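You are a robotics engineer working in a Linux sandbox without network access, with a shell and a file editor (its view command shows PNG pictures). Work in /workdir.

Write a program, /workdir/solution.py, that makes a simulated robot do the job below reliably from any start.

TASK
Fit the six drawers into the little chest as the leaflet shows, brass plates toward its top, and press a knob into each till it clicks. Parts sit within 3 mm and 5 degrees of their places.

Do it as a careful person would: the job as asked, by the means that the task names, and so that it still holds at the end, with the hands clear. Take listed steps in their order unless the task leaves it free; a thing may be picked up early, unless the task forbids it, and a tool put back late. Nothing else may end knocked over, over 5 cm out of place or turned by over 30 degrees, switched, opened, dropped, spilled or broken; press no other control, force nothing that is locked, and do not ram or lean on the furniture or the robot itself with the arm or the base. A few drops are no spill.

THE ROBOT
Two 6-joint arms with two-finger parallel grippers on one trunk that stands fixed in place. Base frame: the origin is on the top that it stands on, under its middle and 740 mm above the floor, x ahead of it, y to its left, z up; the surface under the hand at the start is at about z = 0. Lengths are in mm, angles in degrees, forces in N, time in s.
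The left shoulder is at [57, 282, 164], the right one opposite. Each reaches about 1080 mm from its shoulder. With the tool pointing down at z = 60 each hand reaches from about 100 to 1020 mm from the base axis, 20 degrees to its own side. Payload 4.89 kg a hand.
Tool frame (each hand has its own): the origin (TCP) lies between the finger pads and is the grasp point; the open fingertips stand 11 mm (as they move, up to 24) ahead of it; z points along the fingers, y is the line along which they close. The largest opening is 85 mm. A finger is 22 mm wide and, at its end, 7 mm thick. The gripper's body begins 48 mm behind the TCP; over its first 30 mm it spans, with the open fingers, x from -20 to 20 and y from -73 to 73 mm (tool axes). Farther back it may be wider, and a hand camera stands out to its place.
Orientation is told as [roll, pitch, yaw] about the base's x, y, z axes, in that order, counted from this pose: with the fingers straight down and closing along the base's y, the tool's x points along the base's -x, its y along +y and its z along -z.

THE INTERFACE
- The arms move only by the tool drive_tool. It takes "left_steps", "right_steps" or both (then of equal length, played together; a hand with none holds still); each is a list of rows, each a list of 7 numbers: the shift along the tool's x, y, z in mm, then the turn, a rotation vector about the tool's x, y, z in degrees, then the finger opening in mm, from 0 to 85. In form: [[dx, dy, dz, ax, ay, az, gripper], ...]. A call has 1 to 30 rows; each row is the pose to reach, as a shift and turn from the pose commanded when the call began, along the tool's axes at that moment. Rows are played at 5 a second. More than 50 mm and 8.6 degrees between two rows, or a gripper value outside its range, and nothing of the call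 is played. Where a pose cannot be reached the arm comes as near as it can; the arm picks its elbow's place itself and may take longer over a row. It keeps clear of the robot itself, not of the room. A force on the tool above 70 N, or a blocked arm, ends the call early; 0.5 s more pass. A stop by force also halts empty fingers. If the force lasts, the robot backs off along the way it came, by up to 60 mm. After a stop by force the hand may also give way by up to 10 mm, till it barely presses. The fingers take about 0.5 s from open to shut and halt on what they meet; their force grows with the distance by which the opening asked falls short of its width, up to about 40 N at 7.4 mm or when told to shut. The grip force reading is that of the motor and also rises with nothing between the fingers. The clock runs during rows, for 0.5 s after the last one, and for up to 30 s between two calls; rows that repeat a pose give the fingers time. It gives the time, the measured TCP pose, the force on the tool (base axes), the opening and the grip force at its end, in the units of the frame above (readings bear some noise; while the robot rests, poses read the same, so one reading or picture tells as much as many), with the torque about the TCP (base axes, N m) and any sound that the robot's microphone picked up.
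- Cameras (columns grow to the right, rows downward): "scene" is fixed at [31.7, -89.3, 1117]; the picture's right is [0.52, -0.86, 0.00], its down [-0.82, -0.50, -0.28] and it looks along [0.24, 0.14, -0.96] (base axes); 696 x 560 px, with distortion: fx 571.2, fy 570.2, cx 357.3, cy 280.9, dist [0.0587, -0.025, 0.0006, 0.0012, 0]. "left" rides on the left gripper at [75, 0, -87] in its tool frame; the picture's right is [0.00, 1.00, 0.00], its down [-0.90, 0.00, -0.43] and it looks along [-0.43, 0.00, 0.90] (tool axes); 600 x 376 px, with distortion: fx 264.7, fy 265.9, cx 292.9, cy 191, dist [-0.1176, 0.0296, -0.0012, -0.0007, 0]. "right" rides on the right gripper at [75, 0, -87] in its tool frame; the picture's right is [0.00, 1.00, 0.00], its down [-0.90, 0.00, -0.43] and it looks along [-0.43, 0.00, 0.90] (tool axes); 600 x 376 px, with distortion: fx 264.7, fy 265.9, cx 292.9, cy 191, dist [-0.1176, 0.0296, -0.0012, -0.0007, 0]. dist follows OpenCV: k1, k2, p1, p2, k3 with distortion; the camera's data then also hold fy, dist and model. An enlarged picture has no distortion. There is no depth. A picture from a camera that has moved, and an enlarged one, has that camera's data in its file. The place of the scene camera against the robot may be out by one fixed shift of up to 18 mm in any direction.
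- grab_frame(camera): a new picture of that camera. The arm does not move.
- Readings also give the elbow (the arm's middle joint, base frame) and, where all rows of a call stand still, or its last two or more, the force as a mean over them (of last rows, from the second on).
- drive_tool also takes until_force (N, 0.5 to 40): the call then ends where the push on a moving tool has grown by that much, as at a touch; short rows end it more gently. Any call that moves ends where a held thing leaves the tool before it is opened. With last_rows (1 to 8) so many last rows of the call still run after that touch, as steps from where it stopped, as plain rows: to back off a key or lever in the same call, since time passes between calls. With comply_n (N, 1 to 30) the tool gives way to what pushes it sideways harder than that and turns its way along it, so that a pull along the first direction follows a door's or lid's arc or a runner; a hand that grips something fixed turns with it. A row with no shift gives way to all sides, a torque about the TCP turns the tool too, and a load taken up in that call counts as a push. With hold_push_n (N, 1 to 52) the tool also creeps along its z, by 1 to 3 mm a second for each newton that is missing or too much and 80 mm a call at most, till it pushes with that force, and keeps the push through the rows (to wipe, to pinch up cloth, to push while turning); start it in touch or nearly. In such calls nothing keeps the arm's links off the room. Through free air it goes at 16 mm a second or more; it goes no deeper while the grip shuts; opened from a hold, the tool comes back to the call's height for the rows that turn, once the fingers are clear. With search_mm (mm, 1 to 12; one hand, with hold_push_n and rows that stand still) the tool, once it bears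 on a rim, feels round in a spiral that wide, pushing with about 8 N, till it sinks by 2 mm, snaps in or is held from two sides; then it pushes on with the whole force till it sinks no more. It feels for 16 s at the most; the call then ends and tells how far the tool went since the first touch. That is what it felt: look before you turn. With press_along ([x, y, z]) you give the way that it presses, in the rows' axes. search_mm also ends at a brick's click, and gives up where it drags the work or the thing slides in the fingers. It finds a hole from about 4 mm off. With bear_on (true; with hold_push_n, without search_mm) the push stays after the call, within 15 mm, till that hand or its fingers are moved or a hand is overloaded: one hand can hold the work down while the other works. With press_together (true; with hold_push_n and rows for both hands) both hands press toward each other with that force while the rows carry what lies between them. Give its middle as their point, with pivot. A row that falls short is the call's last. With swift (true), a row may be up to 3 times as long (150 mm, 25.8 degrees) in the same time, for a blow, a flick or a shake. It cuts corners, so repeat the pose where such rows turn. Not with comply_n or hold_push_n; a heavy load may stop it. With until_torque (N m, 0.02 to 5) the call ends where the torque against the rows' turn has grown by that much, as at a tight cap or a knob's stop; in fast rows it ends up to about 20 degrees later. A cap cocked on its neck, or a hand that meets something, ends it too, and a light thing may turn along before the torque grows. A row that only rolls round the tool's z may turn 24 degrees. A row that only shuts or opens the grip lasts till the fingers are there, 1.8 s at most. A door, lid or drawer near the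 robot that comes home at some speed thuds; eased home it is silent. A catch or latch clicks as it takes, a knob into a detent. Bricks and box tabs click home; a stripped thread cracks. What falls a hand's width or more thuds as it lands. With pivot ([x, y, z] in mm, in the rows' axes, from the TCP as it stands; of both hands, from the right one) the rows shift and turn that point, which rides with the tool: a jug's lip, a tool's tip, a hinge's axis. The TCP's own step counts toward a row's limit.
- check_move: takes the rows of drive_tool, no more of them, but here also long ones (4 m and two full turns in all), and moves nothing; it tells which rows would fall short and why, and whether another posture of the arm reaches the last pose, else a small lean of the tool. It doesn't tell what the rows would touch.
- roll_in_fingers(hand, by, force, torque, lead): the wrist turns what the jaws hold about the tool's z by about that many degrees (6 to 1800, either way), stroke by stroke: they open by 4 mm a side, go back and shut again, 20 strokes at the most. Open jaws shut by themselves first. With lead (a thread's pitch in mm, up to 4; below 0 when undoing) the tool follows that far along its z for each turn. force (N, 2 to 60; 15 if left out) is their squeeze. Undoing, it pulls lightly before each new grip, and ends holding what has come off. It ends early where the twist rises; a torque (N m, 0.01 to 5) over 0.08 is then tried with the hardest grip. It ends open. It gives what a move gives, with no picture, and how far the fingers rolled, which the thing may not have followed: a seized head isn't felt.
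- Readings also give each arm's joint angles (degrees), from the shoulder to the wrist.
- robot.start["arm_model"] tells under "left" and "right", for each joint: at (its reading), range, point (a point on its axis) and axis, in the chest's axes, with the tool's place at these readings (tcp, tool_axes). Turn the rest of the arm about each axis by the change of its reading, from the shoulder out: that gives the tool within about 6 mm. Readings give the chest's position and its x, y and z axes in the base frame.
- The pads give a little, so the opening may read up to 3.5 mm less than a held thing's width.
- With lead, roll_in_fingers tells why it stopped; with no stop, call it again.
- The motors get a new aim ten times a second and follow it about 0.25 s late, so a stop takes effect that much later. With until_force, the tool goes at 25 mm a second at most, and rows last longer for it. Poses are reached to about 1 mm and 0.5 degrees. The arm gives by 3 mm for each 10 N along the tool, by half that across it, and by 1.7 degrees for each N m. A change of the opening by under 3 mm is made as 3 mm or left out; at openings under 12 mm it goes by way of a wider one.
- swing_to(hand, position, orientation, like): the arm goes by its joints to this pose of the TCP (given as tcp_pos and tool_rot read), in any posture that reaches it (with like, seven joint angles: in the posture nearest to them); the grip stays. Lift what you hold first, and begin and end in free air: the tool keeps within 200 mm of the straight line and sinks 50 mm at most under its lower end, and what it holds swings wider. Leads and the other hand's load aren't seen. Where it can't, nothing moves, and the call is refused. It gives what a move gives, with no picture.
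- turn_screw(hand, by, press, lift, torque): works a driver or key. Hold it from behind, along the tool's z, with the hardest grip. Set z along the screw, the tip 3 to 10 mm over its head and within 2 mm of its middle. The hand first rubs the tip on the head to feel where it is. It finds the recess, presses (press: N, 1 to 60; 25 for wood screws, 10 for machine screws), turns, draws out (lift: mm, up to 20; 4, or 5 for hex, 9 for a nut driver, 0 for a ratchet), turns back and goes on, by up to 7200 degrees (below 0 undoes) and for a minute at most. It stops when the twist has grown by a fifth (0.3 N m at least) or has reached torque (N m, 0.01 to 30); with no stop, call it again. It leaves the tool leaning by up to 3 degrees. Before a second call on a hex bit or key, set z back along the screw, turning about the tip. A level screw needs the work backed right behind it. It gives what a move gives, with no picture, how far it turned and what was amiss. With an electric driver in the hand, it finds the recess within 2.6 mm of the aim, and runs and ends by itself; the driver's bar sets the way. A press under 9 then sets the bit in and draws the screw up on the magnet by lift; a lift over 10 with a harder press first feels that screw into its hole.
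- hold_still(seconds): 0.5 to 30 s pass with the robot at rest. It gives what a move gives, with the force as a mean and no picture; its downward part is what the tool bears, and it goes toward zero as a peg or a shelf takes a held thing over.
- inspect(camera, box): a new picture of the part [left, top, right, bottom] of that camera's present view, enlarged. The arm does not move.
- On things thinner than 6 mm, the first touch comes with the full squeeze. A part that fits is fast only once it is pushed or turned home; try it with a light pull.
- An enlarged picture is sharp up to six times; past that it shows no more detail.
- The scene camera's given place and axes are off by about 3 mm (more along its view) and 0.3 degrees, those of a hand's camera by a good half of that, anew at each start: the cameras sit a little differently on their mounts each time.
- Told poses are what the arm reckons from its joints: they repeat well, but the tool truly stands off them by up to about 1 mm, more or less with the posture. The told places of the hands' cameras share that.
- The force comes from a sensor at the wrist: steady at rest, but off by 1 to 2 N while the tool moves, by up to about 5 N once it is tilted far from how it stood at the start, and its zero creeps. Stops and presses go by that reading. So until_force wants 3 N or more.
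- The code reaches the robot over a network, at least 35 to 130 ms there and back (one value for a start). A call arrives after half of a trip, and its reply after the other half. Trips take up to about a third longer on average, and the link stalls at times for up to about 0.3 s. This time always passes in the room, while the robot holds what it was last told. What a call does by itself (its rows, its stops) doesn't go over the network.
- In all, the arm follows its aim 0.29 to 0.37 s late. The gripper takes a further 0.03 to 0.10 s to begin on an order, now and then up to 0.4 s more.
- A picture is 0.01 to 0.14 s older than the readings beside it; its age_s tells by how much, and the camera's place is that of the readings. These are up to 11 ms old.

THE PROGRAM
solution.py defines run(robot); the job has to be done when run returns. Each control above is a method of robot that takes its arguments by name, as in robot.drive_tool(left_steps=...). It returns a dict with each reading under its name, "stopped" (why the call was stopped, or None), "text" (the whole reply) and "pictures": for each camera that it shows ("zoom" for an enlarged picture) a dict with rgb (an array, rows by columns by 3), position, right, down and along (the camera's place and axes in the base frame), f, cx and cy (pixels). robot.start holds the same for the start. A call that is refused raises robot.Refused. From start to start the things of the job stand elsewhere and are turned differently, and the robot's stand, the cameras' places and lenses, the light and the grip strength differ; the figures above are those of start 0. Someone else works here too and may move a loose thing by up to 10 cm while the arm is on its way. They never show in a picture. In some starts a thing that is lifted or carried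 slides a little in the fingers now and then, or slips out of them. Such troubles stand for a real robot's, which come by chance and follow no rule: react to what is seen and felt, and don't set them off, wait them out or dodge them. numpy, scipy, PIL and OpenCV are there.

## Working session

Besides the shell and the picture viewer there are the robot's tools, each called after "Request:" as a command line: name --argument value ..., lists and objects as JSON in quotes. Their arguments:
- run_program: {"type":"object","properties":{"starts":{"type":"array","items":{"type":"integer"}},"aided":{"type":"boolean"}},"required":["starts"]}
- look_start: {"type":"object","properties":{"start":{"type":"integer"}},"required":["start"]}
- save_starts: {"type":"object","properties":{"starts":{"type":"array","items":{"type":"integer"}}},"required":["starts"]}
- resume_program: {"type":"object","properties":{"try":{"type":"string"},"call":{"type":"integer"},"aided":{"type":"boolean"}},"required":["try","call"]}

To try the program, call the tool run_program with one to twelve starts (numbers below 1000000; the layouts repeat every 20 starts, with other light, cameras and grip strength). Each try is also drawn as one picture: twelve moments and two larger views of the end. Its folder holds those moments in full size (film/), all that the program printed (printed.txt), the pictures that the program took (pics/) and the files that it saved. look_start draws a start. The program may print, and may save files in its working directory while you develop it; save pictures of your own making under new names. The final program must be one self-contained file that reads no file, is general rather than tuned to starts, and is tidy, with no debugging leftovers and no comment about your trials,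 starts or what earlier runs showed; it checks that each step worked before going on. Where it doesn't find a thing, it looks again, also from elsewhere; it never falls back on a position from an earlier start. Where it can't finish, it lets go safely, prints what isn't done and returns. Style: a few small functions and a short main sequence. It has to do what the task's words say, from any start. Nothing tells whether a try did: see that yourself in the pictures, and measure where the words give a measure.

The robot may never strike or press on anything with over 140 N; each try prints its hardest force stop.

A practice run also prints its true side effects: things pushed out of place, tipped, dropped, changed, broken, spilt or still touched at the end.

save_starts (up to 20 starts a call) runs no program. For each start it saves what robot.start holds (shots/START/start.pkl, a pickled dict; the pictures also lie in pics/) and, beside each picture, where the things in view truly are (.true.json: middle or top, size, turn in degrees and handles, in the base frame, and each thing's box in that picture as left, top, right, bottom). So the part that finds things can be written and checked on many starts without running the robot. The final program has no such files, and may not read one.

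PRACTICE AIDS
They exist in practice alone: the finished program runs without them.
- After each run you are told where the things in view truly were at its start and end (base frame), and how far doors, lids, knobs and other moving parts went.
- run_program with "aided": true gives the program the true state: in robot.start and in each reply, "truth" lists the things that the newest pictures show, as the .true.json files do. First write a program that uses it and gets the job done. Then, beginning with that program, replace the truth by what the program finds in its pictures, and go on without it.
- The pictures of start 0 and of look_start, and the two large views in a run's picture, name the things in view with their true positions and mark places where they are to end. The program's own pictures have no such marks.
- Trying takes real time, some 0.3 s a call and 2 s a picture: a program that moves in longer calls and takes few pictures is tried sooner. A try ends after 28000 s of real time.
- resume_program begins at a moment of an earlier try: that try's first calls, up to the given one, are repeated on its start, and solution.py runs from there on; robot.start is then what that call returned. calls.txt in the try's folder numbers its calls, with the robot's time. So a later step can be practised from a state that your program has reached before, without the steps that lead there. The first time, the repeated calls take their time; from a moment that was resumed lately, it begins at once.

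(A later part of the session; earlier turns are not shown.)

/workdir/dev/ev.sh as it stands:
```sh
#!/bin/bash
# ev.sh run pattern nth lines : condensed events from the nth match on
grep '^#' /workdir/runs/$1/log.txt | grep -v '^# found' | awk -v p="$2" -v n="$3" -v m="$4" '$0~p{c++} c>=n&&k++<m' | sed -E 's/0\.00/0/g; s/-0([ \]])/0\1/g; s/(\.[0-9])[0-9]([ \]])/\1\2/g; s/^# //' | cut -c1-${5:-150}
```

Request:
run_program --starts '[120,121,122,123,124,125,126,127]'

```text
start 120: the program ran to its end; ended at 1324 s after 999 calls; force stops 0; side effects: none; picture: runs/013_start120/film.png
truly, at the start (base frame, mm): small red drawer middle [413.0, -174.0, 51.0], turned 68.0 degrees; small yellow drawer middle [306.0, 323.0, 51.0], turned 154.0 degrees; small green drawer middle [344.0, -323.0, 51.0], turned -52.0 degrees; small blue drawer middle [370.0, 62.0, 51.0], turned 177.0 degrees; small purple drawer middle [309.0, 577.0, 24.0], turned 42.0 degrees; small pink drawer middle [382.0, -11.0, 51.0], turned 97.0 degrees; small wooden knob middle [215.0, 275.0, 33.0], turned -90.0 degrees; small wooden knob middle [215.0, 345.0, 33.0], turned -90.0 degrees; small wooden knob middle [215.0, -125.0, 33.0], turned -90.0 degrees; small wooden knob middle [215.0, -195.0, 33.0], turned -90.0 degrees; small wooden knob middle [215.0, -265.0, 33.0], turned -90.0 degrees; chest leaflet middle [610.0, 75.0, 133.0], turned -90.0 degrees
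truly, at the end (base frame, mm): small red drawer middle [276.0, 133.0, 60.0], turned -90.0 degrees; small yellow drawer middle [276.0, 75.0, 60.0], turned -90.0 degrees; small green drawer middle [276.0, 16.0, 60.0], turned -90.0 degrees; small blue drawer middle [223.0, 134.0, 60.0], turned -90.0 degrees; small purple drawer middle [224.0, 74.0, 60.0], turned -90.0 degrees; small pink drawer middle [224.0, 15.0, 60.0], turned -90.0 degrees; small wooden knob middle [276.0, 75.0, 102.0], turned -88.0 degrees; small wooden knob middle [276.0, 133.0, 102.0], turned -89.0 degrees; small wooden knob middle [223.0, 134.0, 102.0], turned -119.0 degrees; small wooden knob middle [224.0, 74.0, 102.0], turned -62.0 degrees; small wooden knob middle [224.0, 15.0, 102.0], turned -60.0 degrees; small wooden knob middle [276.0, 16.0, 102.0], turned -123.0 degrees
cpu 154 views 179 SETBACK blue a part is not where it was v54; SETBACK pink a part slipped out of the fingers v83; FACE 6.7 v124; FACE 7.5 v124; FACE 8.0 v124; FACE 8.0 v124;

start 121: the program ran to its end; ended at 1188 s after 855 calls; force stops 0; side effects: none; picture: runs/013_start121/film.png
truly, at the start (base frame, mm): small red drawer middle [458.0, -362.0, 51.0], turned 52.0 degrees; small yellow drawer middle [356.0, 532.0, 24.0], turned -9.0 degrees; small green drawer middle [354.0, -377.0, 51.0], turned -17.0 degrees; small blue drawer middle [421.0, 24.0, 51.0], turned 86.0 degrees; small purple drawer middle [469.0, 321.0, 51.0], turned 9.0 degrees; small pink drawer middle [361.0, -164.0, 51.0], turned 70.0 degrees; small wooden knob middle [265.0, 225.0, 33.0], turned -90.0 degrees; small wooden knob middle [265.0, 295.0, 33.0], turned -90.0 degrees; small wooden knob middle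 [265.0, 365.0, 33.0], turned -90.0 degrees; small wooden knob middle [265.0, -175.0, 33.0], turned -90.0 degrees; small wooden knob middle [265.0, -245.0, 33.0], turned -90.0 degrees; small wooden knob middle [265.0, -315.0, 33.0], turned -90.0 degrees; chest leaflet middle [660.0, 25.0, 133.0], turned -90.0 degrees; little chest middle [296.0, 25.0, 54.0], turned -90.0 degrees; chest carrying board middle [375.0, 25.0, 14.0], turned -90.0 degrees
truly, at the end (base frame, mm): small red drawer middle [327.0, 84.0, 60.0], turned -90.0 degrees; small yellow drawer middle [327.0, 24.0, 60.0], turned -90.0 degrees; small green drawer middle [328.0, -34.0, 60.0], turned -90.0 degrees; small blue drawer middle [274.0, 83.0, 60.0], turned -90.0 degrees; small purple drawer middle [274.0, 24.0, 60.0], turned -90.0 degrees; small pink drawer middle [274.0, -34.0, 60.0], turned -90.0 degrees; small wooden knob middle [274.0, 24.0, 102.0], turned -87.0 degrees; small wooden knob middle [327.0, 84.0, 102.0], turned -120.0 degrees; small wooden knob middle [274.0, 83.0, 102.0], turned -120.0 degrees; small wooden knob middle [327.0, 24.0, 102.0], turned -91.0 degrees; small wooden knob middle [328.0, -34.0, 102.0], turned -60.0 degrees; small wooden knob middle [274.0, -34.0, 102.0], turned -60.0 degrees
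cpu 121 views 153 SETBACK blue a part is not where it was v33; FACE 6.9 v78; FACE 7.8 v78; FACE 6.9 v78; FACE 7.8 v78; FACE 7.9 v78;

start 122: the program ran to its end; ended at 1701 s after 1231 calls; force stops 0; side effects: none; picture: runs/013_start122/film.png
truly, at the start (base frame, mm): small red drawer middle [283.0, -244.0, 51.0], turned 133.0 degrees; small yellow drawer middle [417.0, 438.0, 51.0], turned -2.0 degrees; small green drawer middle [374.0, -274.0, 51.0], turned 118.0 degrees; small blue drawer middle [410.0, 293.0, 51.0], turned 96.0 degrees; small purple drawer middle [298.0, 348.0, 51.0], turned 143.0 degrees; small pink drawer middle [416.0, -128.0, 51.0], turned -157.0 degrees; small wooden knob middle [215.0, 275.0, 33.0], turned -90.0 degrees; small wooden knob middle [215.0, 345.0, 33.0], turned -90.0 degrees; small wooden knob middle [215.0, 415.0, 33.0], turned -90.0 degrees; small wooden knob middle [215.0, -125.0, 33.0], turned -90.0 degrees; small wooden knob middle [215.0, -195.0, 33.0], turned -90.0 degrees; small wooden knob middle [215.0, -265.0, 33.0], turned -90.0 degrees; chest leaflet middle [615.0, 11.0, 133.0], turned -90.0 degrees
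truly, at the end (base frame, mm): small red drawer middle [277.0, 134.0, 60.0], turned -90.0 degrees; small yellow drawer middle [277.0, 75.0, 60.0], turned -90.0 degrees; small green drawer middle [277.0, 15.0, 60.0], turned -90.0 degrees; small blue drawer middle [224.0, 133.0, 60.0], turned -90.0 degrees; small purple drawer middle [224.0, 75.0, 60.0], turned -90.0 degrees; small pink drawer middle [223.0, 15.0, 60.0], turned -90.0 degrees; small wooden knob middle [277.0, 75.0, 102.0], turned -88.0 degrees; small wooden knob middle [224.0, 75.0, 102.0], turned 26.0 degrees; small wooden knob middle [277.0, 15.0, 102.0], turned -62.0 degrees; small wooden knob middle [223.0, 15.0, 102.0], turned -63.0 degrees; little chest middle [246.0, 75.0, 54.0], turned -90.0 degrees; chest carrying board middle [325.0, 75.0, 14.0], turned -90.0 degrees; chest leaflet middle [615.0, 11.0, 133.0], turned -90.0 degrees
drawer)):
           ~~~^^^^^^^^^^^^^^^^^^^^^^^^^^^^^^^^^^^^^^^^^^^^^^^^^^^^^^^^^^^^^^^^^^^^^^^^^^^^^^^^^^^^^^^^^^^^^^^^^^^^^^^^
  File "solution.py", line 1272, in fit
    advance(bench, part, home, insert)
    ~~~~~~~^^^^^^^^^^^^^^^^^^^^^^^^^^^
  File "solution.py", line 1251, in advance
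    hand = push_home(bench, part, home) if has_entered(part, home) else bring(bench, part, home, insert)
           ~~~~~~~~~^^^^^^^^^^^^^^^^^^^
  File "solution.py", line 1220, in push_home
    hand.move(shift(z=55) @ touch)
    ~~~~~~~~~^^^^^^^^^^^^^^^^^^^^^
  File "solution.py", line 658, in move
    self.drive(poses[first:first + 21])
    ~~~~~~~~~~^^^^^^^^^^^^^^^^^^^^^^^^^
  File "solution.py", line 641, in drive
    note_drive(self, poses, reply, feel)
    ~~~~~~~~~~^^^^^^^^^^^^^^^^^^^^^^^^^^
  File "solution.py", line 1342, in note_drive
    raise RuntimeError('time cap')
RuntimeError: time cap

cpu 182 views 208 SETBACK pink the fingers did not close on the part v33; FACE 7.2 v69; FACE 7.5 v69; FACE 8.3 v69; FACE 8.4 v69; FACE 8.5 v69;

start 123: the program ran to its end; ended at 1701 s after 1288 calls; force stops 0; side effects: none; picture: runs/013_start123/film.png
truly, at the start (base frame, mm): small red drawer middle [392.0, -279.0, 51.0], turned 14.0 degrees; small yellow drawer middle [454.0, 536.0, 51.0], turned 61.0 degrees; small green drawer middle [477.0, -250.0, 51.0], turned 27.0 degrees; small blue drawer middle [472.0, 294.0, 51.0], turned 27.0 degrees; small purple drawer middle [343.0, 481.0, 51.0], turned 139.0 degrees; small pink drawer middle [462.0, 35.0, 51.0], turned 140.0 degrees; small wooden knob middle [265.0, 325.0, 33.0], turned -90.0 degrees; small wooden knob middle [265.0, 395.0, 33.0], turned -90.0 degrees; small wooden knob middle [265.0, 465.0, 33.0], turned -90.0 degrees; small wooden knob middle [265.0, -75.0, 33.0], turned -90.0 degrees; small wooden knob middle [265.0, -145.0, 33.0], turned -90.0 degrees; small wooden knob middle [265.0, -215.0, 33.0], turned -90.0 degrees; chest leaflet middle [663.0, 120.0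, 133.0], turned -91.0 degrees; little chest middle [296.0, 125.0, 54.0], turned -90.0 degrees; chest carrying board middle [375.0, 125.0, 14.0], turned -90.0 degrees
truly, at the end (base frame, mm): small red drawer middle [326.0, 184.0, 60.0], turned -89.0 degrees; small yellow drawer middle [326.0, 125.0, 60.0], turned -90.0 degrees; small green drawer middle [327.0, 66.0, 60.0], turned -90.0 degrees; small blue drawer middle [273.0, 184.0, 60.0], turned -90.0 degrees; small purple drawer middle [273.0, 124.0, 60.0], turned -90.0 degrees; small pink drawer middle [274.0, 65.0, 60.0], turned -90.0 degrees; small wooden knob middle [265.0, 325.0, 33.0], turned -90.0 degrees; small wooden knob middle [265.0, -75.0, 33.0], turned -90.0 degrees; small wooden knob middle [265.0, -145.0, 33.0], turned -90.0 degrees; small wooden knob middle [332.0, 63.0, 110.0], turned 6.0 degrees
Not done: the pink drawer has no knob.
Not done: the green drawer has no knob.
Not done: the purple drawer has no knob.
Not done: the yellow drawer has no knob.
view in self.overview(hand)]
                                                         ~~~~~~~~~~~~~^^^^^^
  File "solution.py", line 804, in overview
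    self.travel(self.take(hand), tool([385, 25 + 305 * hand.sign, 420], lean=10), OPEN)
                ~~~~~~~~~^^^^^^
  File "solution.py", line 752, in take
    self.park(other)
    ~~~~~~~~~^^^^^^^
  File "solution.py", line 757, in park
    self.travel(hand, hand.rest, OPEN)
    ~~~~~~~~~~~^^^^^^^^^^^^^^^^^^^^^^^
  File "solution.py", line 787, in travel
    hand.move(*way)
    ~~~~~~~~~^^^^^^
  File "solution.py", line 658, in move
    self.drive(poses[first:first + 21])
    ~~~~~~~~~~^^^^^^^^^^^^^^^^^^^^^^^^^
  File "solution.py", line 641, in drive
    note_drive(self, poses, reply, feel)
    ~~~~~~~~~~^^^^^^^^^^^^^^^^^^^^^^^^^^
  File "solution.py", line 1342, in note_drive
    raise RuntimeError('time cap')
RuntimeError: time cap

cpu 303 views 317 SETBACK knob no grip was found v80; SETBACK knob no grip was found v88; SETBACK knob no grip was found v96; SETBACK knob no grip was found v104; SETBACK knob no grip was found v112; SETBACK knob no grip was found v120;

start 124: the program ran to its end; ended at 1092 s after 831 calls; force stops 0; side effects: none; picture: runs/013_start124/film.png
truly, at the start (base frame, mm): small red drawer middle [368.0, -240.0, 51.0], turned 8.0 degrees; small yellow drawer middle [395.0, 347.0, 51.0], turned -128.0 degrees; small green drawer middle [348.0, -320.0, 51.0], turned -124.0 degrees; small blue drawer middle [382.0, -93.0, 51.0], turned 39.0 degrees; small purple drawer middle [293.0, 447.0, 51.0], turned -64.0 degrees; small pink drawer middle [386.0, 109.0, 51.0], turned 115.0 degrees; small wooden knob middle [215.0, 275.0, 33.0], turned -90.0 degrees; small wooden knob middle [215.0, 345.0, 33.0], turned -90.0 degrees; small wooden knob middle [215.0, 415.0, 33.0], turned -90.0 degrees; small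 wooden knob middle [215.0, -125.0, 33.0], turned -90.0 degrees; small wooden knob middle [215.0, -195.0, 33.0], turned -90.0 degrees; chest leaflet middle [613.0, 45.0, 133.0], turned -90.0 degrees; chest carrying board middle [325.0, 75.0, 14.0], turned -90.0 degrees; little chest middle [246.0, 75.0, 54.0], turned -90.0 degrees
truly, at the end (base frame, mm): small red drawer middle [277.0, 134.0, 60.0], turned -90.0 degrees; small yellow drawer middle [277.0, 75.0, 60.0], turned -90.0 degrees; small green drawer middle [276.0, 16.0, 60.0], turned -90.0 degrees; small blue drawer middle [223.0, 133.0, 60.0], turned -90.0 degrees; small purple drawer middle [223.0, 75.0, 60.0], turned -90.0 degrees; small pink drawer middle [223.0, 16.0, 60.0], turned -90.0 degrees; small wooden knob middle [223.0, 75.0, 102.0], turned -89.0 degrees; small wooden knob middle [277.0, 134.0, 102.0], turned -89.0 degrees; small wooden knob middle [223.0, 133.0, 102.0], turned 56.0 degrees; small wooden knob middle [277.0, 75.0, 102.0], turned -62.0 degrees; small wooden knob middle [223.0, 16.0, 102.0], turned -61.0 degrees; small wooden knob middle [276.0, 16.0, 102.0], turned -61.0 degrees
cpu 111 views 145 SETBACK knob the arm fell short v61; PUSHED True False 0.20 v69; SETBACK knob the arm fell short v71; PUSHED True False 0.53 v80; SETBACK knob the arm fell short v82; PUSHED True False 0.02 v90;

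start 125: the program ran to its end; ended at 935 s after 701 calls; force stops 0; side effects: none; picture: runs/013_start125/film.png
truly, at the start (base frame, mm): small red drawer middle [386.0, -264.0, 51.0], turned 158.0 degrees; small yellow drawer middle [413.0, 276.0, 51.0], turned 86.0 degrees; small green drawer middle [420.0, -353.0, 51.0], turned 124.0 degrees; small blue drawer middle [383.0, 108.0, 51.0], turned 45.0 degrees; small pink drawer middle [396.0, -14.0, 51.0], turned 167.0 degrees; small wooden knob middle [215.0, 295.0, 33.0], turned -90.0 degrees; small wooden knob middle [215.0, 365.0, 33.0], turned -90.0 degrees; small wooden knob middle [215.0, -175.0, 33.0], turned -90.0 degrees; small wooden knob middle [215.0, -245.0, 33.0], turned -90.0 degrees; small wooden knob middle [215.0, -315.0, 33.0], turned -90.0 degrees; chest leaflet middle [610.0, 25.0, 133.0], turned -90.0 degrees
truly, at the end (base frame, mm): small red drawer middle [277.0, 84.0, 60.0], turned -90.0 degrees; small yellow drawer middle [277.0, 25.0, 60.0], turned -90.0 degrees; small blue drawer middle [224.0, 84.0, 60.0], turned -90.0 degrees; small purple drawer middle [224.0, 24.0, 60.0], turned -90.0 degrees; small pink drawer middle [224.0, -34.0, 60.0], turned -90.0 degrees; small wooden knob middle [277.0, 25.0, 102.0], turned -90.0 degrees; small wooden knob middle [277.0, 84.0, 102.0], turned -88.0 degrees; small wooden knob middle [224.0, 84.0, 102.0], turned -90.0 degrees; small wooden knob middle [224.0, 24.0, 102.0], turned -143.0 degrees; small wooden knob middle [224.0, -34.0, 102.0], turned -15.0 degrees
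cpu 85 views 125 SETBACK purple the fingers met something on the way in v23; SETBACK knob the arm fell short v61; PUSHED True False -0.25 v69; SETBACK knob the arm fell short v71; PUSHED True False -0.30 v77; PUSHED True True -2.1 v89;

start 126: the program ran to its end; ended at 1700 s after 1293 calls; force stops 0; side effects: none; picture: runs/013_start126/film.png
truly, at the start (base frame, mm): small red drawer middle [392.0, -215.0, 51.0], turned 53.0 degrees; small yellow drawer middle [418.0, 458.0, 51.0], turned -69.0 degrees; small green drawer middle [370.0, -314.0, 51.0], turned 175.0 degrees; small blue drawer middle [348.0, 263.0, 51.0], turned -125.0 degrees; small purple drawer middle [306.0, 455.0, 51.0], turned 82.0 degrees; small pink drawer middle [372.0, 128.0, 51.0], turned 26.0 degrees; small wooden knob middle [215.0, 275.0, 33.0], turned -90.0 degrees; small wooden knob middle [215.0, 345.0, 33.0], turned -90.0 degrees; small wooden knob middle [215.0, 415.0, 33.0], turned -90.0 degrees; small wooden knob middle [215.0, -125.0, 33.0], turned -90.0 degrees; small wooden knob middle [215.0, -195.0, 33.0], turned -90.0 degrees; small wooden knob middle [215.0, -265.0, 33.0], turned -90.0 degrees; chest leaflet middle [610.0, 75.0, 133.0], turned -90.0 degrees; chest carrying board middle [325.0, 75.0, 14.0], turned -90.0 degrees; little chest middle [246.0, 75.0, 54.0], turned -90.0 degrees
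truly, at the end (base frame, mm): small red drawer middle [277.0, 134.0, 60.0], turned -90.0 degrees; small yellow drawer middle [277.0, 76.0, 60.0], turned -90.0 degrees; small green drawer middle [277.0, 16.0, 60.0], turned -90.0 degrees; small blue drawer middle [224.0, 134.0, 60.0], turned -90.0 degrees; small purple drawer middle [224.0, 76.0, 60.0], turned -90.0 degrees; small pink drawer middle [224.0, 16.0, 60.0], turned -90.0 degrees; small wooden knob middle [277.0, 76.0, 102.0], turned -61.0 degrees; small wooden knob middle [224.0, 16.0, 102.0], turned -61.0 degrees; small wooden knob middle [277.0, 16.0, 102.0], turned -61.0 degrees
^^^^^^^^^^^^^^^^^^^^^^^^^^^^^^^^^^^^^^^^^^^^^^^^^^^^^^^^^^^^^^^^^^^^^^^^^^^^^^^^^^^^^^^^^^^^^^^^^^^
  File "solution.py", line 797, in views
    if self.take(hand).reaches(self.route(hand, [hand.aim, pose]) + self.route(hand, [pose, hand.rest])):
       ~~~~~~~~~^^^^^^
  File "solution.py", line 752, in take
    self.park(other)
    ~~~~~~~~~^^^^^^^
  File "solution.py", line 757, in park
    self.travel(hand, hand.rest, OPEN)
    ~~~~~~~~~~~^^^^^^^^^^^^^^^^^^^^^^^
  File "solution.py", line 787, in travel
    hand.move(*way)
    ~~~~~~~~~^^^^^^
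  File "solution.py", line 658, in move
    self.drive(poses[first:first + 21])
    ~~~~~~~~~~^^^^^^^^^^^^^^^^^^^^^^^^^
  File "solution.py", line 641, in drive
    note_drive(self, poses, reply, feel)
    ~~~~~~~~~~^^^^^^^^^^^^^^^^^^^^^^^^^^
  File "solution.py", line 1342, in note_drive
    raise RuntimeError('time cap')
RuntimeError: time cap

cpu 205 views 264 SETBACK knob the arm fell short v81; PUSHED True False 0.12 v89; FACE 7.5 v91; FACE 7.6 v91; FACE 8.2 v91; FACE 8.7 v91;

start 127: the program ran to its end; ended at 1640 s after 1220 calls; force stops 0; side effects: none; picture: runs/013_start127/film.png
truly, at the start (base frame, mm): small red drawer middle [464.0, -214.0, 51.0], turned 45.0 degrees; small yellow drawer middle [472.0, 395.0, 51.0], turned 158.0 degrees; small green drawer middle [351.0, -202.0, 51.0], turned 91.0 degrees; small blue drawer middle [406.0, 297.0, 51.0], turned 86.0 degrees; small purple drawer middle [320.0, 355.0, 51.0], turned 76.0 degrees; small pink drawer middle [422.0, 4.0, 51.0], turned 173.0 degrees; small wooden knob middle [265.0, 325.0, 33.0], turned -90.0 degrees; small wooden knob middle [265.0, 395.0, 33.0], turned -90.0 degrees; small wooden knob middle [265.0, 465.0, 33.0], turned -90.0 degrees; small wooden knob middle [265.0, -75.0, 33.0], turned -90.0 degrees; small wooden knob middle [265.0, -145.0, 33.0], turned -90.0 degrees; small wooden knob middle [265.0, -215.0, 33.0], turned -90.0 degrees; chest leaflet middle [660.0, 125.0, 133.0], turned -90.0 degrees; chest carrying board middle [375.0, 125.0, 14.0], turned -90.0 degrees; little chest middle [296.0, 125.0, 54.0], turned -90.0 degrees
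truly, at the end (base frame, mm): small red drawer middle [326.0, 183.0, 60.0], turned -90.0 degrees; small yellow drawer middle [326.0, 124.0, 60.0], turned -90.0 degrees; small green drawer middle [326.0, 65.0, 60.0], turned -90.0 degrees; small blue drawer middle [273.0, 184.0, 60.0], turned -90.0 degrees; small purple drawer middle [273.0, 124.0, 60.0], turned -90.0 degrees; small pink drawer middle [273.0, 66.0, 60.0], turned -90.0 degrees; small wooden knob middle [273.0, 124.0, 102.0], turned -120.0 degrees; small wooden knob middle [275.0, 182.0, 110.0], turned 66.0 degrees; small wooden knob middle [326.0, 65.0, 102.0], turned -61.0 degrees; small wooden knob middle [326.0, 124.0, 102.0], turned -110.0 degrees; small wooden knob middle [273.0, 66.0, 102.0], turned 4.0 degrees
Not done: the blue drawer has no knob.
Not done: the red drawer has no knob.
cpu 227 views 248 SETBACK knob a part slipped out of the fingers v76; FACE 6.7 v86; FACE 8.0 v86; FACE 7.5 v86; FACE 8.3 v86; FACE 8.3 v86;
```

```bash
cd /workdir; grep -n -m1 'plan knob' runs/013_start124/log.txt; awk '/plan knob/{c++} c==1' runs/013_start124/log.txt | cut -c1-190 | head -32; echo; awk '/plan knob/{c++} c>=1' runs/013_start121/log.txt | grep -B12 -A22 -m1 FACE | cut -c1-170
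```

```text
183:# plan knob right 20 5.0 0 <[216.0 -264.4 57.2] yaw 30 tilt 5>v <[276.5 16.6 126.2] yaw 60 tilt 5>v <[275.8 15.3 109.8 0.00 0.00 29.8]> v59
# plan knob right 20 5.0 0 <[216.0 -264.4 57.2] yaw 30 tilt 5>v <[276.5 16.6 126.2] yaw 60 tilt 5>v <[275.8 15.3 109.8 0.00 0.00 29.8]> v59
  r 357.9 <[220.0 -262.3 107.3] yaw 30 tilt 5>v err [0.23 -0.04 0.34] F [-0.30 0.10 -0.30] o 31.6 
# hover knob [0.06 -0.05 0.42 0.01 0.01 -0.08] 0.91 v60
  r 359.1 <[218.9 -263.3 89.8] yaw 30 tilt 5>v err [0.42 -0.21 0.35] F [0.00 -0.10 -0.40] o 31.6 
  r 361.6 <[216.8 -264.6 57.4] yaw 30 tilt 5>v err [0.74 -0.12 -0.18] F [0.10 0.20 -0.40] o 31.6 feel 
  r 362.6 <[216.8 -264.5 57.3] yaw 30 tilt 5>v err [0.62 0.00 -0.25] F [0.20 0.10 -0.30] o 19.6 
  r 363.7 <[216.6 -264.8 72.4] yaw 30 tilt 5>v err [0.54 -0.32 -0.18] F [-0.20 0.00 -1.0] o 19.6 
  r 367.6 <[284.6 30.9 152.2] yaw 60 tilt 5>v err [-0.28 -0.00 0.22] F [-0.30 -0.20 -0.40] o 19.6 
# load knob [-0.06 -0.16 1.9 -0.00 -0.00 0.00] 0.64 0 5 v61
# hole [0.01 -0.24 0.58 0.00 0.00 -0.32] 0.97 v61
  r 369.0 <[276.5 16.9 140.6] yaw 60 tilt 5>v err [-0.30 -0.11 -0.02] F [0.30 0.00 -0.20] o 19.6 
  r 372.1 <[276.6 17.0 126.8] yaw 60 tilt 5>v err [-0.20 -0.01 5.2] F [-0.40 0.40 0.80] o 19.6 feel ["stopped in row 13 (right hand): the force on the tool changed by as much as was asked; t
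# peck 2.2 [0.30 0.17 -2.2 0.12 -0.20 -0.24] v61
  r 374.4 <[276.9 18.1 121.8] yaw 60 tilt 5>v err [0.30 1.1 9.0] F [-5.3 -0.80 23.0] o 19.6 feel ['heard: snap']
# pressed True [-1.2 0.46 2.7 0.03 -0.30 -0.34] v61
  r 375.9 <[276.9 18.0 121.7] yaw 60 tilt 5>v err [0.00 -0.10 -0.10] F [-0.10 0.20 -0.10] o 26.8 
  r 377.2 <[279.3 21.1 167.2] yaw 60 tilt 5>v err [0.23 -0.85 -9.3] F [-0.40 0.10 -0.90] o 26.8 
# SETBACK knob the arm fell short v61
  r 378.2 <[279.2 21.1 167.2] yaw 60 tilt 5>v err [-0.10 0.00 0.00] F [-0.40 -0.10 -1.1] o 34.1 
  r 379.3 <[280.4 23.4 207.3] yaw 60 tilt 5>v err [-0.38 -0.57 0.23] F [-0.60 0.10 -0.70] o 34.1 
  r 382.9 <[384.3 -278.8 420.5] yaw -0 tilt 10>v err [-0.70 1.2 0.50] F [0.00 0.40 -1.1] o 85.2 
  r 386.4 <[413.8 -695.1 321.8] yaw -0 tilt 0> err [-2.2 -0.10 1.8] F [-0.30 0.30 -0.40] o 85.2 
  l 389.6 <[384.7 329.9 420.3] yaw -0 tilt 10>v err [-0.30 -0.10 0.30] F [0.20 0.40 -0.90] o 85.2 
  l 393.5 <[260.1 9.2 199.0] yaw 2 tilt 0> err [-1.3 0.41 0.97] F [0.50 0.50 0.00] o 85.2 
  l 398.3 <[278.7 18.1 198.4] yaw -128 tilt 0> err [-0.56 0.43 0.37] F [0.50 0.30 -0.30] o 85.2 
# examine knob [272.4 9.1 105.0] 2 <[275.6 16.0 109.1 1.00 -1.3 -1.2]> 0.70 v67
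  l 404.3 <[300.2 -45.2 175.4] yaw -63 tilt 48>v err [-0.75 0.54 -0.01] F [-0.40 -0.40 0.20] o 85.2 
# examine knob [272.4 9.1 105.0] 3 <[275.4 16.1 109.5 1.1 -1.3 6.4]> 0.70 v68
  l 408.6 <[285.5 -16.7 194.3] yaw -63 tilt 25>v err [-0.56 0.24 0.34] F [0.20 -0.10 -0.60] o 85.2 
# examine knob [272.4 9.1 105.0] 4 <[275.2 16.2 109.7 2.5 1.9 2.0]> 0.72 v69
# found [knob knob knob knob knob knob] v69
  l 413.5 <[274.7 16.3 146.2] yaw -45 tilt 0> err [-0.54 0.08 0.10] F [0.10 0.20 0.40] o 0.0 

  r 524.3 <[264.8 -315.5 107.5] yaw -0 tilt 0> err [-0.36 0.08 0.24] F [0.20 0.60 1.2] o 31.9 
# hover knob [-0.52 0.03 0.21 -0.00 -0.03 0.16] 0.79 v77
  r 525.6 <[265.1 -315.6 89.7] yaw 0 tilt 0> err [0.46 -0.05 0.23] F [0.70 0.20 1.0] o 31.9 
  r 528.1 <[265.1 -315.5 57.6] yaw 0 tilt 0> err [0.46 0.05 0.13] F [0.30 -0.10 1.2] o 31.9 feel 
  r 529.3 <[265.0 -315.5 57.6] yaw 0 tilt 0> err [0.29 0.04 0.11] F [0.30 -0.30 1.3] o 20.0 
  r 530.4 <[264.5 -315.7 72.6] yaw 0 tilt 0> err [-0.14 -0.15 0.13] F [0.50 0.20 0.50] o 20.0 
  r 534.4 <[288.4 -26.8 151.7] yaw 30 tilt 0> err [0.57 -0.28 -0.69] F [0.40 0.30 0.60] o 20.0 
# load knob [-0.15 0.11 1.4 -0.00 -0.00 0.00] 0.83 0 5 v78
# hole [-1.1 0.44 0.74 0.00 0.00 -0.05] 0.98 v78
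  r 535.8 <[273.7 -34.6 141.6] yaw 30 tilt 0> err [0.66 -0.50 -0.17] F [0.90 0.50 0.70] o 20.0 
  r 538.1 <[273.6 -34.1 132.7] yaw 30 tilt 0> err [0.56 0.00 9.9] F [0.50 0.40 1.3] o 20.0 feel ["stopped in row 9 (right hand): the force on the tool changed by as much 
# peck 6.9 [-0.49 -0.28 -6.9 0.10 0.20 0.01] v78
# FACE 6.9 v78
  r 539.3 <[272.7 -34.7 141.5] yaw 30 tilt 0> err [-0.34 -0.60 -0.27] F [0.20 0.10 0.40] o 20.0 
  r 540.4 <[271.9 -35.1 141.8] yaw 30 tilt 0> err [0.16 -0.25 0.03] F [0.30 0.60 0.70] o 20.0 
  r 542.7 <[271.9 -34.7 133.6] yaw 30 tilt 0> err [0.16 0.15 10.8] F [0.50 0.30 1.2] o 20.0 feel ["stopped in row 8 (right hand): the force on the tool changed by as much
# peck 7.8 [1.3 0.05 -7.8 -0.40 0.10 0.01] v78
# FACE 7.8 v78
  r 543.8 <[272.0 -34.8 141.6] yaw 30 tilt 0> err [0.26 0.05 -0.17] F [0.30 0.20 0.60] o 20.0 
  r 545.0 <[273.9 -33.2 142.0] yaw 30 tilt 0> err [-0.43 0.15 0.23] F [0.60 0.10 0.60] o 20.0 
  r 547.3 <[273.9 -33.0 132.7] yaw 30 tilt 0> err [-0.43 0.35 9.9] F [0.60 0.30 1.6] o 20.0 feel ["stopped in row 9 (right hand): the force on the tool changed by as much
# peck 6.9 [-1.3 0.52 -6.9 0.20 -0.30 0.01] v78
# FACE 6.9 v78
  r 548.5 <[274.5 -34.0 142.1] yaw 30 tilt 0> err [0.17 -0.65 0.33] F [0.30 0.10 0.30] o 20.0 
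  r 549.7 <[270.4 -35.6 142.0] yaw 30 tilt 0> err [-0.04 0.01 0.23] F [0.60 0.30 1.1] o 20.0 
  r 551.8 <[270.8 -35.3 133.6] yaw 30 tilt 0> err [0.36 0.31 10.8] F [0.60 0.10 1.1] o 20.0 feel ["stopped in row 8 (right hand): the force on the tool changed by as much
# peck 7.8 [2.5 0.08 -7.8 0.10 0.20 0.01] v78
# FACE 7.8 v78
  r 553.0 <[270.5 -35.7 141.7] yaw 30 tilt 0> err [0.06 -0.09 -0.07] F [0.60 0.00 0.40] o 20.0 
  r 554.1 <[274.9 -32.2 141.7] yaw 30 tilt 0> err [-0.73 0.40 -0.07] F [-0.20 0.20 0.70] o 20.0 
  r 556.3 <[275.2 -32.4 133.7] yaw 30 tilt 0> err [-0.43 0.20 10.9] F [0.40 0.20 1.6] o 20.0 feel ["stopped in row 8 (right hand): the force on the tool changed by as muc
# peck 7.9 [-2.7 0.39 -7.9 0.10 0.20 0.01] v78
# FACE 7.9 v78
  r 557.5 <[275.4 -33.1 141.1] yaw 30 tilt 0> err [-0.23 -0.50 -0.67] F [0.40 0.30 0.40] o 20.0 
  r 558.6 <[273.7 -33.9 142.2] yaw 30 tilt 0> err [0.66 0.20 0.43] F [0.50 0.40 0.60] o 20.0 
```

```bash
cd /workdir; for r in 120 121 122 123 124 125 126 127; do echo "== $r: first pecks:" $(awk '/^# hole/{f=1} /^# peck/&&f{printf "%s ", $3; f=0}' runs/013_start$r/log.txt); grep '^# SETBACK\|^# DROPPED' runs/013_start$r/log.txt | sed -E 's/^# (SETBACK )?//; s/DROPPED at <\[([^]]*)\].*/DROP(\1)/; s/ (a|the) (part|fingers|knob|arm)//' | grep -v dropped | tr '\n' ';' | cut -c1-700; echo; done
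```

```text
== 120: first pecks: 6.7 6.0 0.95 1.1 1.4 1.5 6.7 1.7
DROP(311.3 110.2 188.5);blue is not where it was v54;DROP(222.7 -45.1 189.7);pink slipped out of the fingers v83;DROP(336.1 -13.1 188.1);knob would not enter its hole v124;knob would not enter its hole v131;knob fell short v138;knob fell short v148;knob fell short v156;knob fell short v166;

== 121: first pecks: 6.9 6.5 1.7 7.1 1.3 8.5 8.0 2.1
blue is not where it was v33;DROP(264.0 -315.3 117.4);knob fell short v78;knob fell short v88;knob fell short v102;knob would not enter its hole v112;knob fell short v119;knob fell short v129;knob would not enter its hole v137;knob fell short v144;

== 122: first pecks: 7.2 7.9 7.6 1.1 8.1 7.0 7.5 7.1 6.8 1.9
pink did not close on the part v33;knob would not enter its hole v69;knob fell short v84;knob would not enter its hole v112;knob fell short v123;DROP(224.9 7.9 177.6);knob would not enter its hole v152;knob would not enter its hole v163;knob would not enter its hole v174;knob would not enter its hole v185;knob fell short v199;

== 123: first pecks: 0.99
DROP(269.0 277.1 172.5);DROP(282.3 78.3 152.7);knob no grip was found v80;knob no grip was found v88;knob no grip was found v96;knob no grip was found v104;knob no grip was found v112;knob no grip was found v120;knob fell short v130;knob no grip was found v138;knob no grip was found v146;knob no grip was found v154;knob no grip was found v162;knob no grip was found v170;knob no grip was found v178;knob no grip was found v186;knob no grip was found v194;knob no grip was found v202;knob no grip was found v210;knob no grip was found v218;knob no grip was found v226;knob no grip was found v234;knob no grip was found v242;knob no grip was found v250;knob no grip was found v258;knob no grip was fo

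== 124: first pecks: 2.2 2.0 2.3 7.0 1.1 8.1 8.0 1.7
DROP(287.6 246.3 188.0);knob fell short v61;knob fell short v71;knob fell short v82;knob fell short v92;DROP(226.4 327.4 126.6);knob would not enter its hole v121;knob would not enter its hole v132;

== 125: first pecks: 2.4 1.4 1.9 6.6 7.8 7.4 7.6
purple met something on the way in v23;knob fell short v61;knob fell short v71;DROP(216.7 -148.6 178.4);knob fell short v91;knob would not enter its hole v101;knob fell short v108;knob fell short v116;

== 126: first pecks: 2.1 7.5 2.1
DROP(229.6 36.0 190.0);DROP(322.2 212.2 188.5);knob fell short v81;knob fell short v91;knob fell short v99;DROP(222.6 215.7 148.7);knob no grip was found v133;knob no grip was found v155;knob no grip was found v177;knob no grip was found v202;knob no grip was found v227;knob no grip was found v249;

== 127: first pecks: 6.7 1.7 1.5 7.8 7.8 -3.0
DROP(273.6 63.9 184.9);DROP(267.1 -186.0 121.8);knob slipped out of the fingers v76;knob would not enter its hole v86;DROP(300.1 -32.5 143.1);knob fell short v109;knob fell short v126;DROP(269.9 368.0 135.7);knob no grip was found v142;knob fell short v151;knob no grip was found v159;knob no grip was found v167;knob no grip was found v175;knob no grip was found v183;knob no grip was found v191;knob no grip was found v199;knob no grip was found v207;knob no grip was found v215;knob no grip was found v223;knob no grip was found v231;knob no grip was found v239;
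```

```bash
cd /workdir; for r in 120 121 122 124 125; do echo "== $r"; awk '/^# plan knob/{p=$4" lean "$6" c"$7} /^# hover knob/{h=$4" "$5" "$6} /^# load knob/{l=$4" "$5" "$6" s"$10} /^# hole/{o=$3" "$4" "$5; n=0; k=""} /^# peck/{n++; k=k" "$3; last=$4" "$5} /^# pressed/{print p, "hov",h, "load",l, "hole",o, "n",n, "at",last, "->",$3,$4,$5} /would not enter/{print p,"hov",h,"load",l,"hole",o,"FAIL",k}' runs/013_start$r/log.txt; done
```

```text
== 120
right lean 5.0 c0 hov [-0.81 -0.12 0.29 load [-0.03 -0.10 0.80 s0.84 hole [-0.55 -0.42 0.68 FAIL  6.7 7.5 8.0 8.0 7.9 6.9 7.2 7.7 8.0 7.9
right lean 5.0 c0 hov [0.19 -0.77 0.24 load [-0.20 0.13 0.63 s0.82 hole [-0.80 -0.59 0.64 FAIL  6.0 7.2 7.3 7.5 7.5 6.7 6.6 7.3 7.3 7.4
right lean 5.0 c0 hov [0.56 -0.13 0.27 load [-0.09 -0.12 0.02 s0.84 hole [-0.57 -0.07 0.64 n 1 at [0.05 0.43 -> True [-1.5 0.35
right lean 0.00 c0 hov [-0.45 -0.34 0.23 load [-0.04 0.09 0.76 s0.80 hole [1.2 -1.1 0.32 n 1 at [-0.06 -0.51 -> True [-1.5 -0.04
right lean 0.00 c0 hov [-0.68 -0.38 0.20 load [-0.04 0.12 1.3 s0.83 hole [0.78 -0.91 0.66 n 1 at [-0.12 -0.29 -> True [-1.00 -0.02
left lean 5.0 c0 hov [-0.74 0.49 0.10 load [-0.19 -0.11 1.1 s0.79 hole [-0.29 0.53 0.48 n 1 at [0.04 -0.05 -> True [-1.8 -0.19
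left lean 15.0 c0 hov [-0.33 0.23 -0.34 load [-0.44 -0.09 1.8 s0.87 hole [-1.5 0.69 0.67 n 6 at [0.55 0.44 -> True [-1.6 -0.12
left lean 20.0 c0 hov [-0.38 0.27 0.10 load [-0.13 -0.44 0.97 s0.83 hole [0.35 -0.17 0.48 n 1 at [0.45 0.25 -> True [-1.3 -0.08
== 121
right lean 0.00 c0 hov [-0.52 0.03 0.21 load [-0.15 0.11 1.4 s0.83 hole [-1.1 0.44 0.74 n 6 at [-0.06 -0.03 -> True [-1.1 0.04
right lean 0.00 c0 hov [-0.72 0.20 0.23 load [-0.04 -0.17 0.82 s0.66 hole [0.03 -0.71 0.20 n 6 at [-0.23 0.15 -> True [-0.83 -0.20
right lean 0.00 c0 hov [-0.77 -0.24 0.18 load [0.15 -0.23 1.8 s0.53 hole [-0.12 -0.65 0.56 n 1 at [-0.18 0.23 -> True [-0.49 0.17
left lean 0.00 c0 hov [-0.08 0.57 0.09 load [-0.00 0.12 1.3 s0.71 hole [0.25 -0.11 0.82 FAIL  7.1 6.9 8.0 8.1 8.0 6.7 7.5 8.1 8.1 8.0
left lean 0.00 c0 hov [0.02 -0.06 0.15 load [0.03 0.26 1.3 s0.75 hole [0.18 -0.10 0.83 n 1 at [-0.65 0.25 -> True [-1.3 -0.15
left lean 0.00 c0 hov [-0.45 0.82 0.06 load [0.04 -0.00 1.9 s0.71 hole [-0.01 1.3 0.30 n 2 at [1.1 0.08 -> True [0.56 0.16
left lean 5.0 c0 hov [-0.50 0.75 0.05 load [0.02 0.36 2.1 s0.71 hole [1.1 0.53 0.66 FAIL  8.0 8.5 9.2 9.2 9.1 7.7 9.2 9.0 9.1 9.3
left lean 5.0 c0 hov [0.24 0.02 0.04 load [-0.11 0.01 1.8 s0.77 hole [1.2 0.14 0.62 n 1 at [0.46 -0.09 -> True [-0.89 -0.09
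== 122
right lean 5.0 c0 hov [-0.39 0.15 0.07 load [-0.18 0.07 2.9 s0.85 hole [0.00 1.1 0.23 FAIL  7.2 7.5 8.3 8.4 8.5 7.6 8.5 7.8 8.5 8.5
right lean 5.0 c0 hov [0.21 0.09 0.05 load [-0.04 -0.01 1.4 s0.89 hole [-0.35 1.3 0.21 n 2 at [0.82 0.34 -> True [-0.00 0.13
right lean 0.00 c0 hov [-0.12 -0.50 0.18 load [-0.02 0.15 2.0 s0.70 hole [0.26 0.35 0.65 FAIL  7.6 8.0 8.7 8.8 8.8 7.6 8.3 8.6 8.6 8.7
right lean 0.00 c0 hov [0.31 0.71 0.31 load [0.06 0.04 0.63 s0.77 hole [-0.05 0.28 0.65 n 1 at [0.13 -0.21 -> True [-1.0 -0.25
right lean -40.0 c10 hov [0.17 0.09 0.42 load [-0.03 -0.09 0.82 s0.76 hole [-0.81 -1.1 0.27 FAIL  8.1 7.8 6.4 8.2 8.1 7.1 8.0 8.1 8.3 8.0
right lean -40.0 c10 hov [0.08 0.22 -0.05 load [0.03 0.01 0.97 s0.87 hole [-0.83 -0.91 0.23 FAIL  7.0 8.3 7.5 8.4 8.5 8.4 8.3 8.4 8.5 8.5
right lean -40.0 c10 hov [0.16 0.39 0.26 load [-0.04 0.12 0.91 s0.74 hole [-0.58 -0.64 0.39 FAIL  7.5 8.3 7.2 8.7 8.5 7.4 8.6 8.5 8.6 8.7
right lean -40.0 c10 hov [0.11 0.15 0.39 load [0.01 0.14 0.62 s0.74 hole [-0.77 -1.1 0.34 FAIL  7.1 8.2 7.0 8.1 8.5 8.5 8.3 8.3 8.2 8.3
left lean 5.0 c0 hov [-0.24 0.51 0.05 load [0.01 0.06 1.2 s0.60 hole [0.86 -0.14 0.17 n 1 at [0.20 0.23 -> True [-1.6 -0.37
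== 124
right lean 5.0 c0 hov [0.06 -0.05 0.42 load [-0.06 -0.16 1.9 s0.64 hole [0.01 -0.24 0.58 n 1 at [0.30 0.17 -> True [-1.2 0.46
right lean 0.00 c0 hov [0.14 -0.14 0.40 load [0.11 -0.18 2.0 s0.81 hole [0.96 0.05 0.66 n 1 at [-0.29 0.27 -> True [-1.0 0.36
right lean 0.00 c0 hov [0.00 -0.26 0.29 load [0.11 -0.13 2.1 s0.73 hole [1.2 -0.88 0.50 n 1 at [-0.72 -0.13 -> True [-1.2 0.26
left lean 5.0 c0 hov [-1.5 0.12 -0.08 load [-0.03 -0.07 1.4 s0.59 hole [0.16 0.18 0.39 n 6 at [0.18 0.07 -> True [-1.6 0.02
left lean 15.0 c0 hov [-1.2 -0.12 -0.54 load [-0.46 -0.36 1.7 s0.88 hole [-0.90 0.29 0.64 n 1 at [0.28 0.17 -> True [-2.1 -0.24
left lean -40.0 c10 hov [0.13 -0.23 -0.64 load [-0.10 -0.22 0.84 s0.80 hole [-0.82 -0.56 0.02 FAIL  8.1 8.1 6.9 7.9 7.4 8.0 8.0 8.1 8.1 8.2
left lean -35.0 c10 hov [0.10 -0.11 -0.61 load [-0.01 -0.03 0.95 s0.75 hole [-0.51 -0.75 0.25 FAIL  8.0 8.0 6.2 8.1 7.9 7.9 8.0 7.8 8.2 8.1
== 125
right lean 10.0 c0 hov [-0.42 0.11 0.04 load [0.08 -0.06 1.8 s0.79 hole [0.55 0.71 0.30 n 1 at [0.72 0.21 -> True [-1.0 0.52
right lean 0.00 c0 hov [-0.79 0.49 0.22 load [-0.03 -0.17 2.8 s0.74 hole [-0.07 0.04 0.60 n 1 at [0.03 -0.20 -> True [-1.3 -0.04
left lean 0.00 c0 hov [-0.87 0.57 0.12 load [0.04 -0.09 0.39 s0.62 hole [-0.20 0.01 0.64 n 6 at [-0.09 -0.18 -> True [-1.1 -0.29
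left lean 10.0 c0 hov [-0.81 0.05 -0.06 load [-0.05 0.07 1.0 s0.90 hole [0.62 1.3 0.25 FAIL  7.8 7.8 8.8 8.8 8.7 8.1 8.8 8.8 8.8 11.7
left lean 10.0 c0 hov [0.18 0.53 -0.03 load [-0.25 0.08 1.4 s0.93 hole [0.48 2.1 0.32 n 7 at [-0.19 -1.1 -> True [-2.2 -1.0
left lean 15.0 c0 hov [-0.49 -0.02 -0.43 load [-0.28 -0.13 1.8 s0.79 hole [0.18 -0.30 0.52 n 6 at [0.49 -0.25 -> True [-1.9 -0.73
```

```bash
cd /workdir; dev/ev.sh 013_start123 DROPPED 2 12; echo; dev/ev.sh 013_start126 DROPPED 3 34; echo; dev/ev.sh 013_start127 DROPPED 4 22
```

```text
DROPPED at <[282.3 78.3 152.7] yaw 61 tilt 0>  v72
SETBACK knob dropped v72
examine knob [267.0 97.7 105.0] 2 <[267.7 98.9 103.1] yaw 1 tilt 0> 0.66 v78
examine knob [267.0 97.7 105.0] 3 <[267.8 99.0 103.0] yaw -180 tilt 0> 0.66 v79
examine knob [267.0 97.7 105.0] 4 <[267.4 99.1 105.5] tilt 12 to -3 xz 0.20> 0.66 v80
SETBACK knob no grip was found v80
examine knob [267.0 97.9 105.0] 2 <[267.8 98.9 102.9] yaw -180 tilt 0> 0.65 v86
examine knob [267.0 97.9 105.0] 3 <[267.7 99.0 103.0] yaw 4 tilt 0> 0.64 v87
examine knob [267.0 97.9 105.0] 4 <[267.5 99.0 105.6] tilt 11 to -10 xz -0.19> 0.68 v88
SETBACK knob no grip was found v88
examine knob [267.6 103.9 105.0] 2 <[267.6 98.9 103.2] yaw -182 tilt 1> 0.66 v94
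examine knob [267.6 103.9 105.0] 3 <[267.6 99.0 103.0] yaw -179 tilt 0> 0.64 v95

DROPPED at <[222.6 215.7 148.7] yaw -30 tilt 5>v  v108
SETBACK knob dropped v108
examine knob [546.2 -109.1 35.0] 2 None 0 v114
examine knob [546.2 -109.1 35.0] 3 None 0 v115
examine knob [574.1 48.7 35.0] 2 None 0 v118
examine knob [574.1 48.7 35.0] 3 None 0 v119
examine knob [595.0 117.7 35.0] 2 <[577.0 157.5 113.6] tilt 29 to 171 xz 0.48> 0.75 v133
SETBACK knob no grip was found v133
examine knob [573.8 55.7 35.0] 2 None 0 v140
examine knob [573.8 55.7 35.0] 3 None 0 v141
examine knob [595.0 118.3 35.0] 2 <[577.0 157.6 113.6] tilt 29 to 175 xz 0.48> 0.74 v155
SETBACK knob no grip was found v155
examine knob [574.3 53.6 35.0] 2 None 0 v162
examine knob [574.3 53.6 35.0] 3 None 0 v163
examine knob [594.8 118.1 35.0] 2 <[577.2 157.6 113.2] tilt 28 to 172 xz -0.31> 0.76 v177
SETBACK knob no grip was found v177
examine knob [546.2 -108.8 35.0] 2 None 0 v183
examine knob [546.2 -108.8 35.0] 3 None 0 v184
examine knob [573.6 53.3 35.0] 2 None 0 v187
examine knob [573.6 53.3 35.0] 3 None 0 v188
examine knob [595.0 117.5 35.0] 2 <[578.0 157.4 111.9] tilt 26 to 167 xz 0.31> 0.75 v202
SETBACK knob no grip was found v202
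examine knob [546.7 -109.6 35.0] 2 None 0 v208
examine knob [546.7 -109.6 35.0] 3 None 0 v209
examine knob [573.0 49.6 35.0] 2 None 0 v212
examine knob [573.0 49.6 35.0] 3 None 0 v213
examine knob [595.1 117.7 35.0] 2 <[577.3 157.8 113.3] tilt 18 to 164 xz -0.20> 0.77 v227
SETBACK knob no grip was found v227
examine knob [574.8 53.4 35.0] 2 None 0 v234
examine knob [574.8 53.4 35.0] 3 None 0 v235
examine knob [594.7 117.9 35.0] 2 <[577.3 157.9 113.5] tilt 19 to 158 xz 0.24> 0.75 v249
SETBACK knob no grip was found v249
examine knob [574.9 54.2 35.0] 2 None 0 v256
examine knob [574.9 54.2 35.0] 3 None 0 v257

DROPPED at <[269.9 368.0 135.7] yaw 23 tilt 10>v  v135
SETBACK knob dropped v135
examine knob [252.7 429.0 35.0] 2 <[253.5 431.1 37.4] tilt 14 to 49 xz -0.23> 0.65 v141
examine knob [252.7 429.0 35.0] 3 <[253.8 431.1 39.3] tilt 23 to 42 xz 0.35> 0.56 v142
SETBACK knob no grip was found v142
examine knob [252.5 428.6 35.0] 2 <[253.6 431.0 38.0] tilt 17 to 37 xz 0.27> 0.65 v148
examine knob [252.5 428.6 35.0] 3 <[254.3 431.1 39.1] tilt 27 to 2 xz -0.45> 0.57 v149
plan knob left 20 0 10 <[255.1 432.1 57.3] yaw 37 tilt 17>v <[269.1 185.7 129.5] yaw -30 tilt 0> <[272.6 183.7 110.6 0 0 -29.9]> v149
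hover knob [0.86 0.25 -0.12 0.52 -1.7 -0.14] 0.85 v150
load knob [0 0 0 -0 -0 0] 0.45 0 5 v151
hole [-0.25 -0.42 0.44 0 0 0.05] 0.98 v151
peck -3.0 [-0.55 0.12 3.0 0.20 0.10 0.06] v151
pressed False [-3.0 0.35 8.5 0.10 -0.70 0.17] v151
SETBACK knob the arm fell short v151
examine knob [273.6 186.3 105.0] 2 <[274.8 181.5 103.0] yaw -178 tilt 1> 0.70 v157
examine knob [273.6 186.3 105.0] 3 <[274.9 181.6 103.0] yaw 1 tilt 1> 0.68 v158
examine knob [273.6 186.3 105.0] 4 <[275.0 181.4 103.5] yaw -179 tilt 0> 0.69 v159
SETBACK knob no grip was found v159
examine knob [273.9 186.5 105.0] 2 <[274.9 181.7 103.4] yaw -180 tilt 1> 0.69 v165
examine knob [273.9 186.5 105.0] 3 <[275.0 181.7 102.8] yaw 1 tilt 1> 0.68 v166
examine knob [273.9 186.5 105.0] 4 <[275.1 181.7 104.0 2.2 -2.5 -0.10]> 0.69 v167
SETBACK knob no grip was found v167
```

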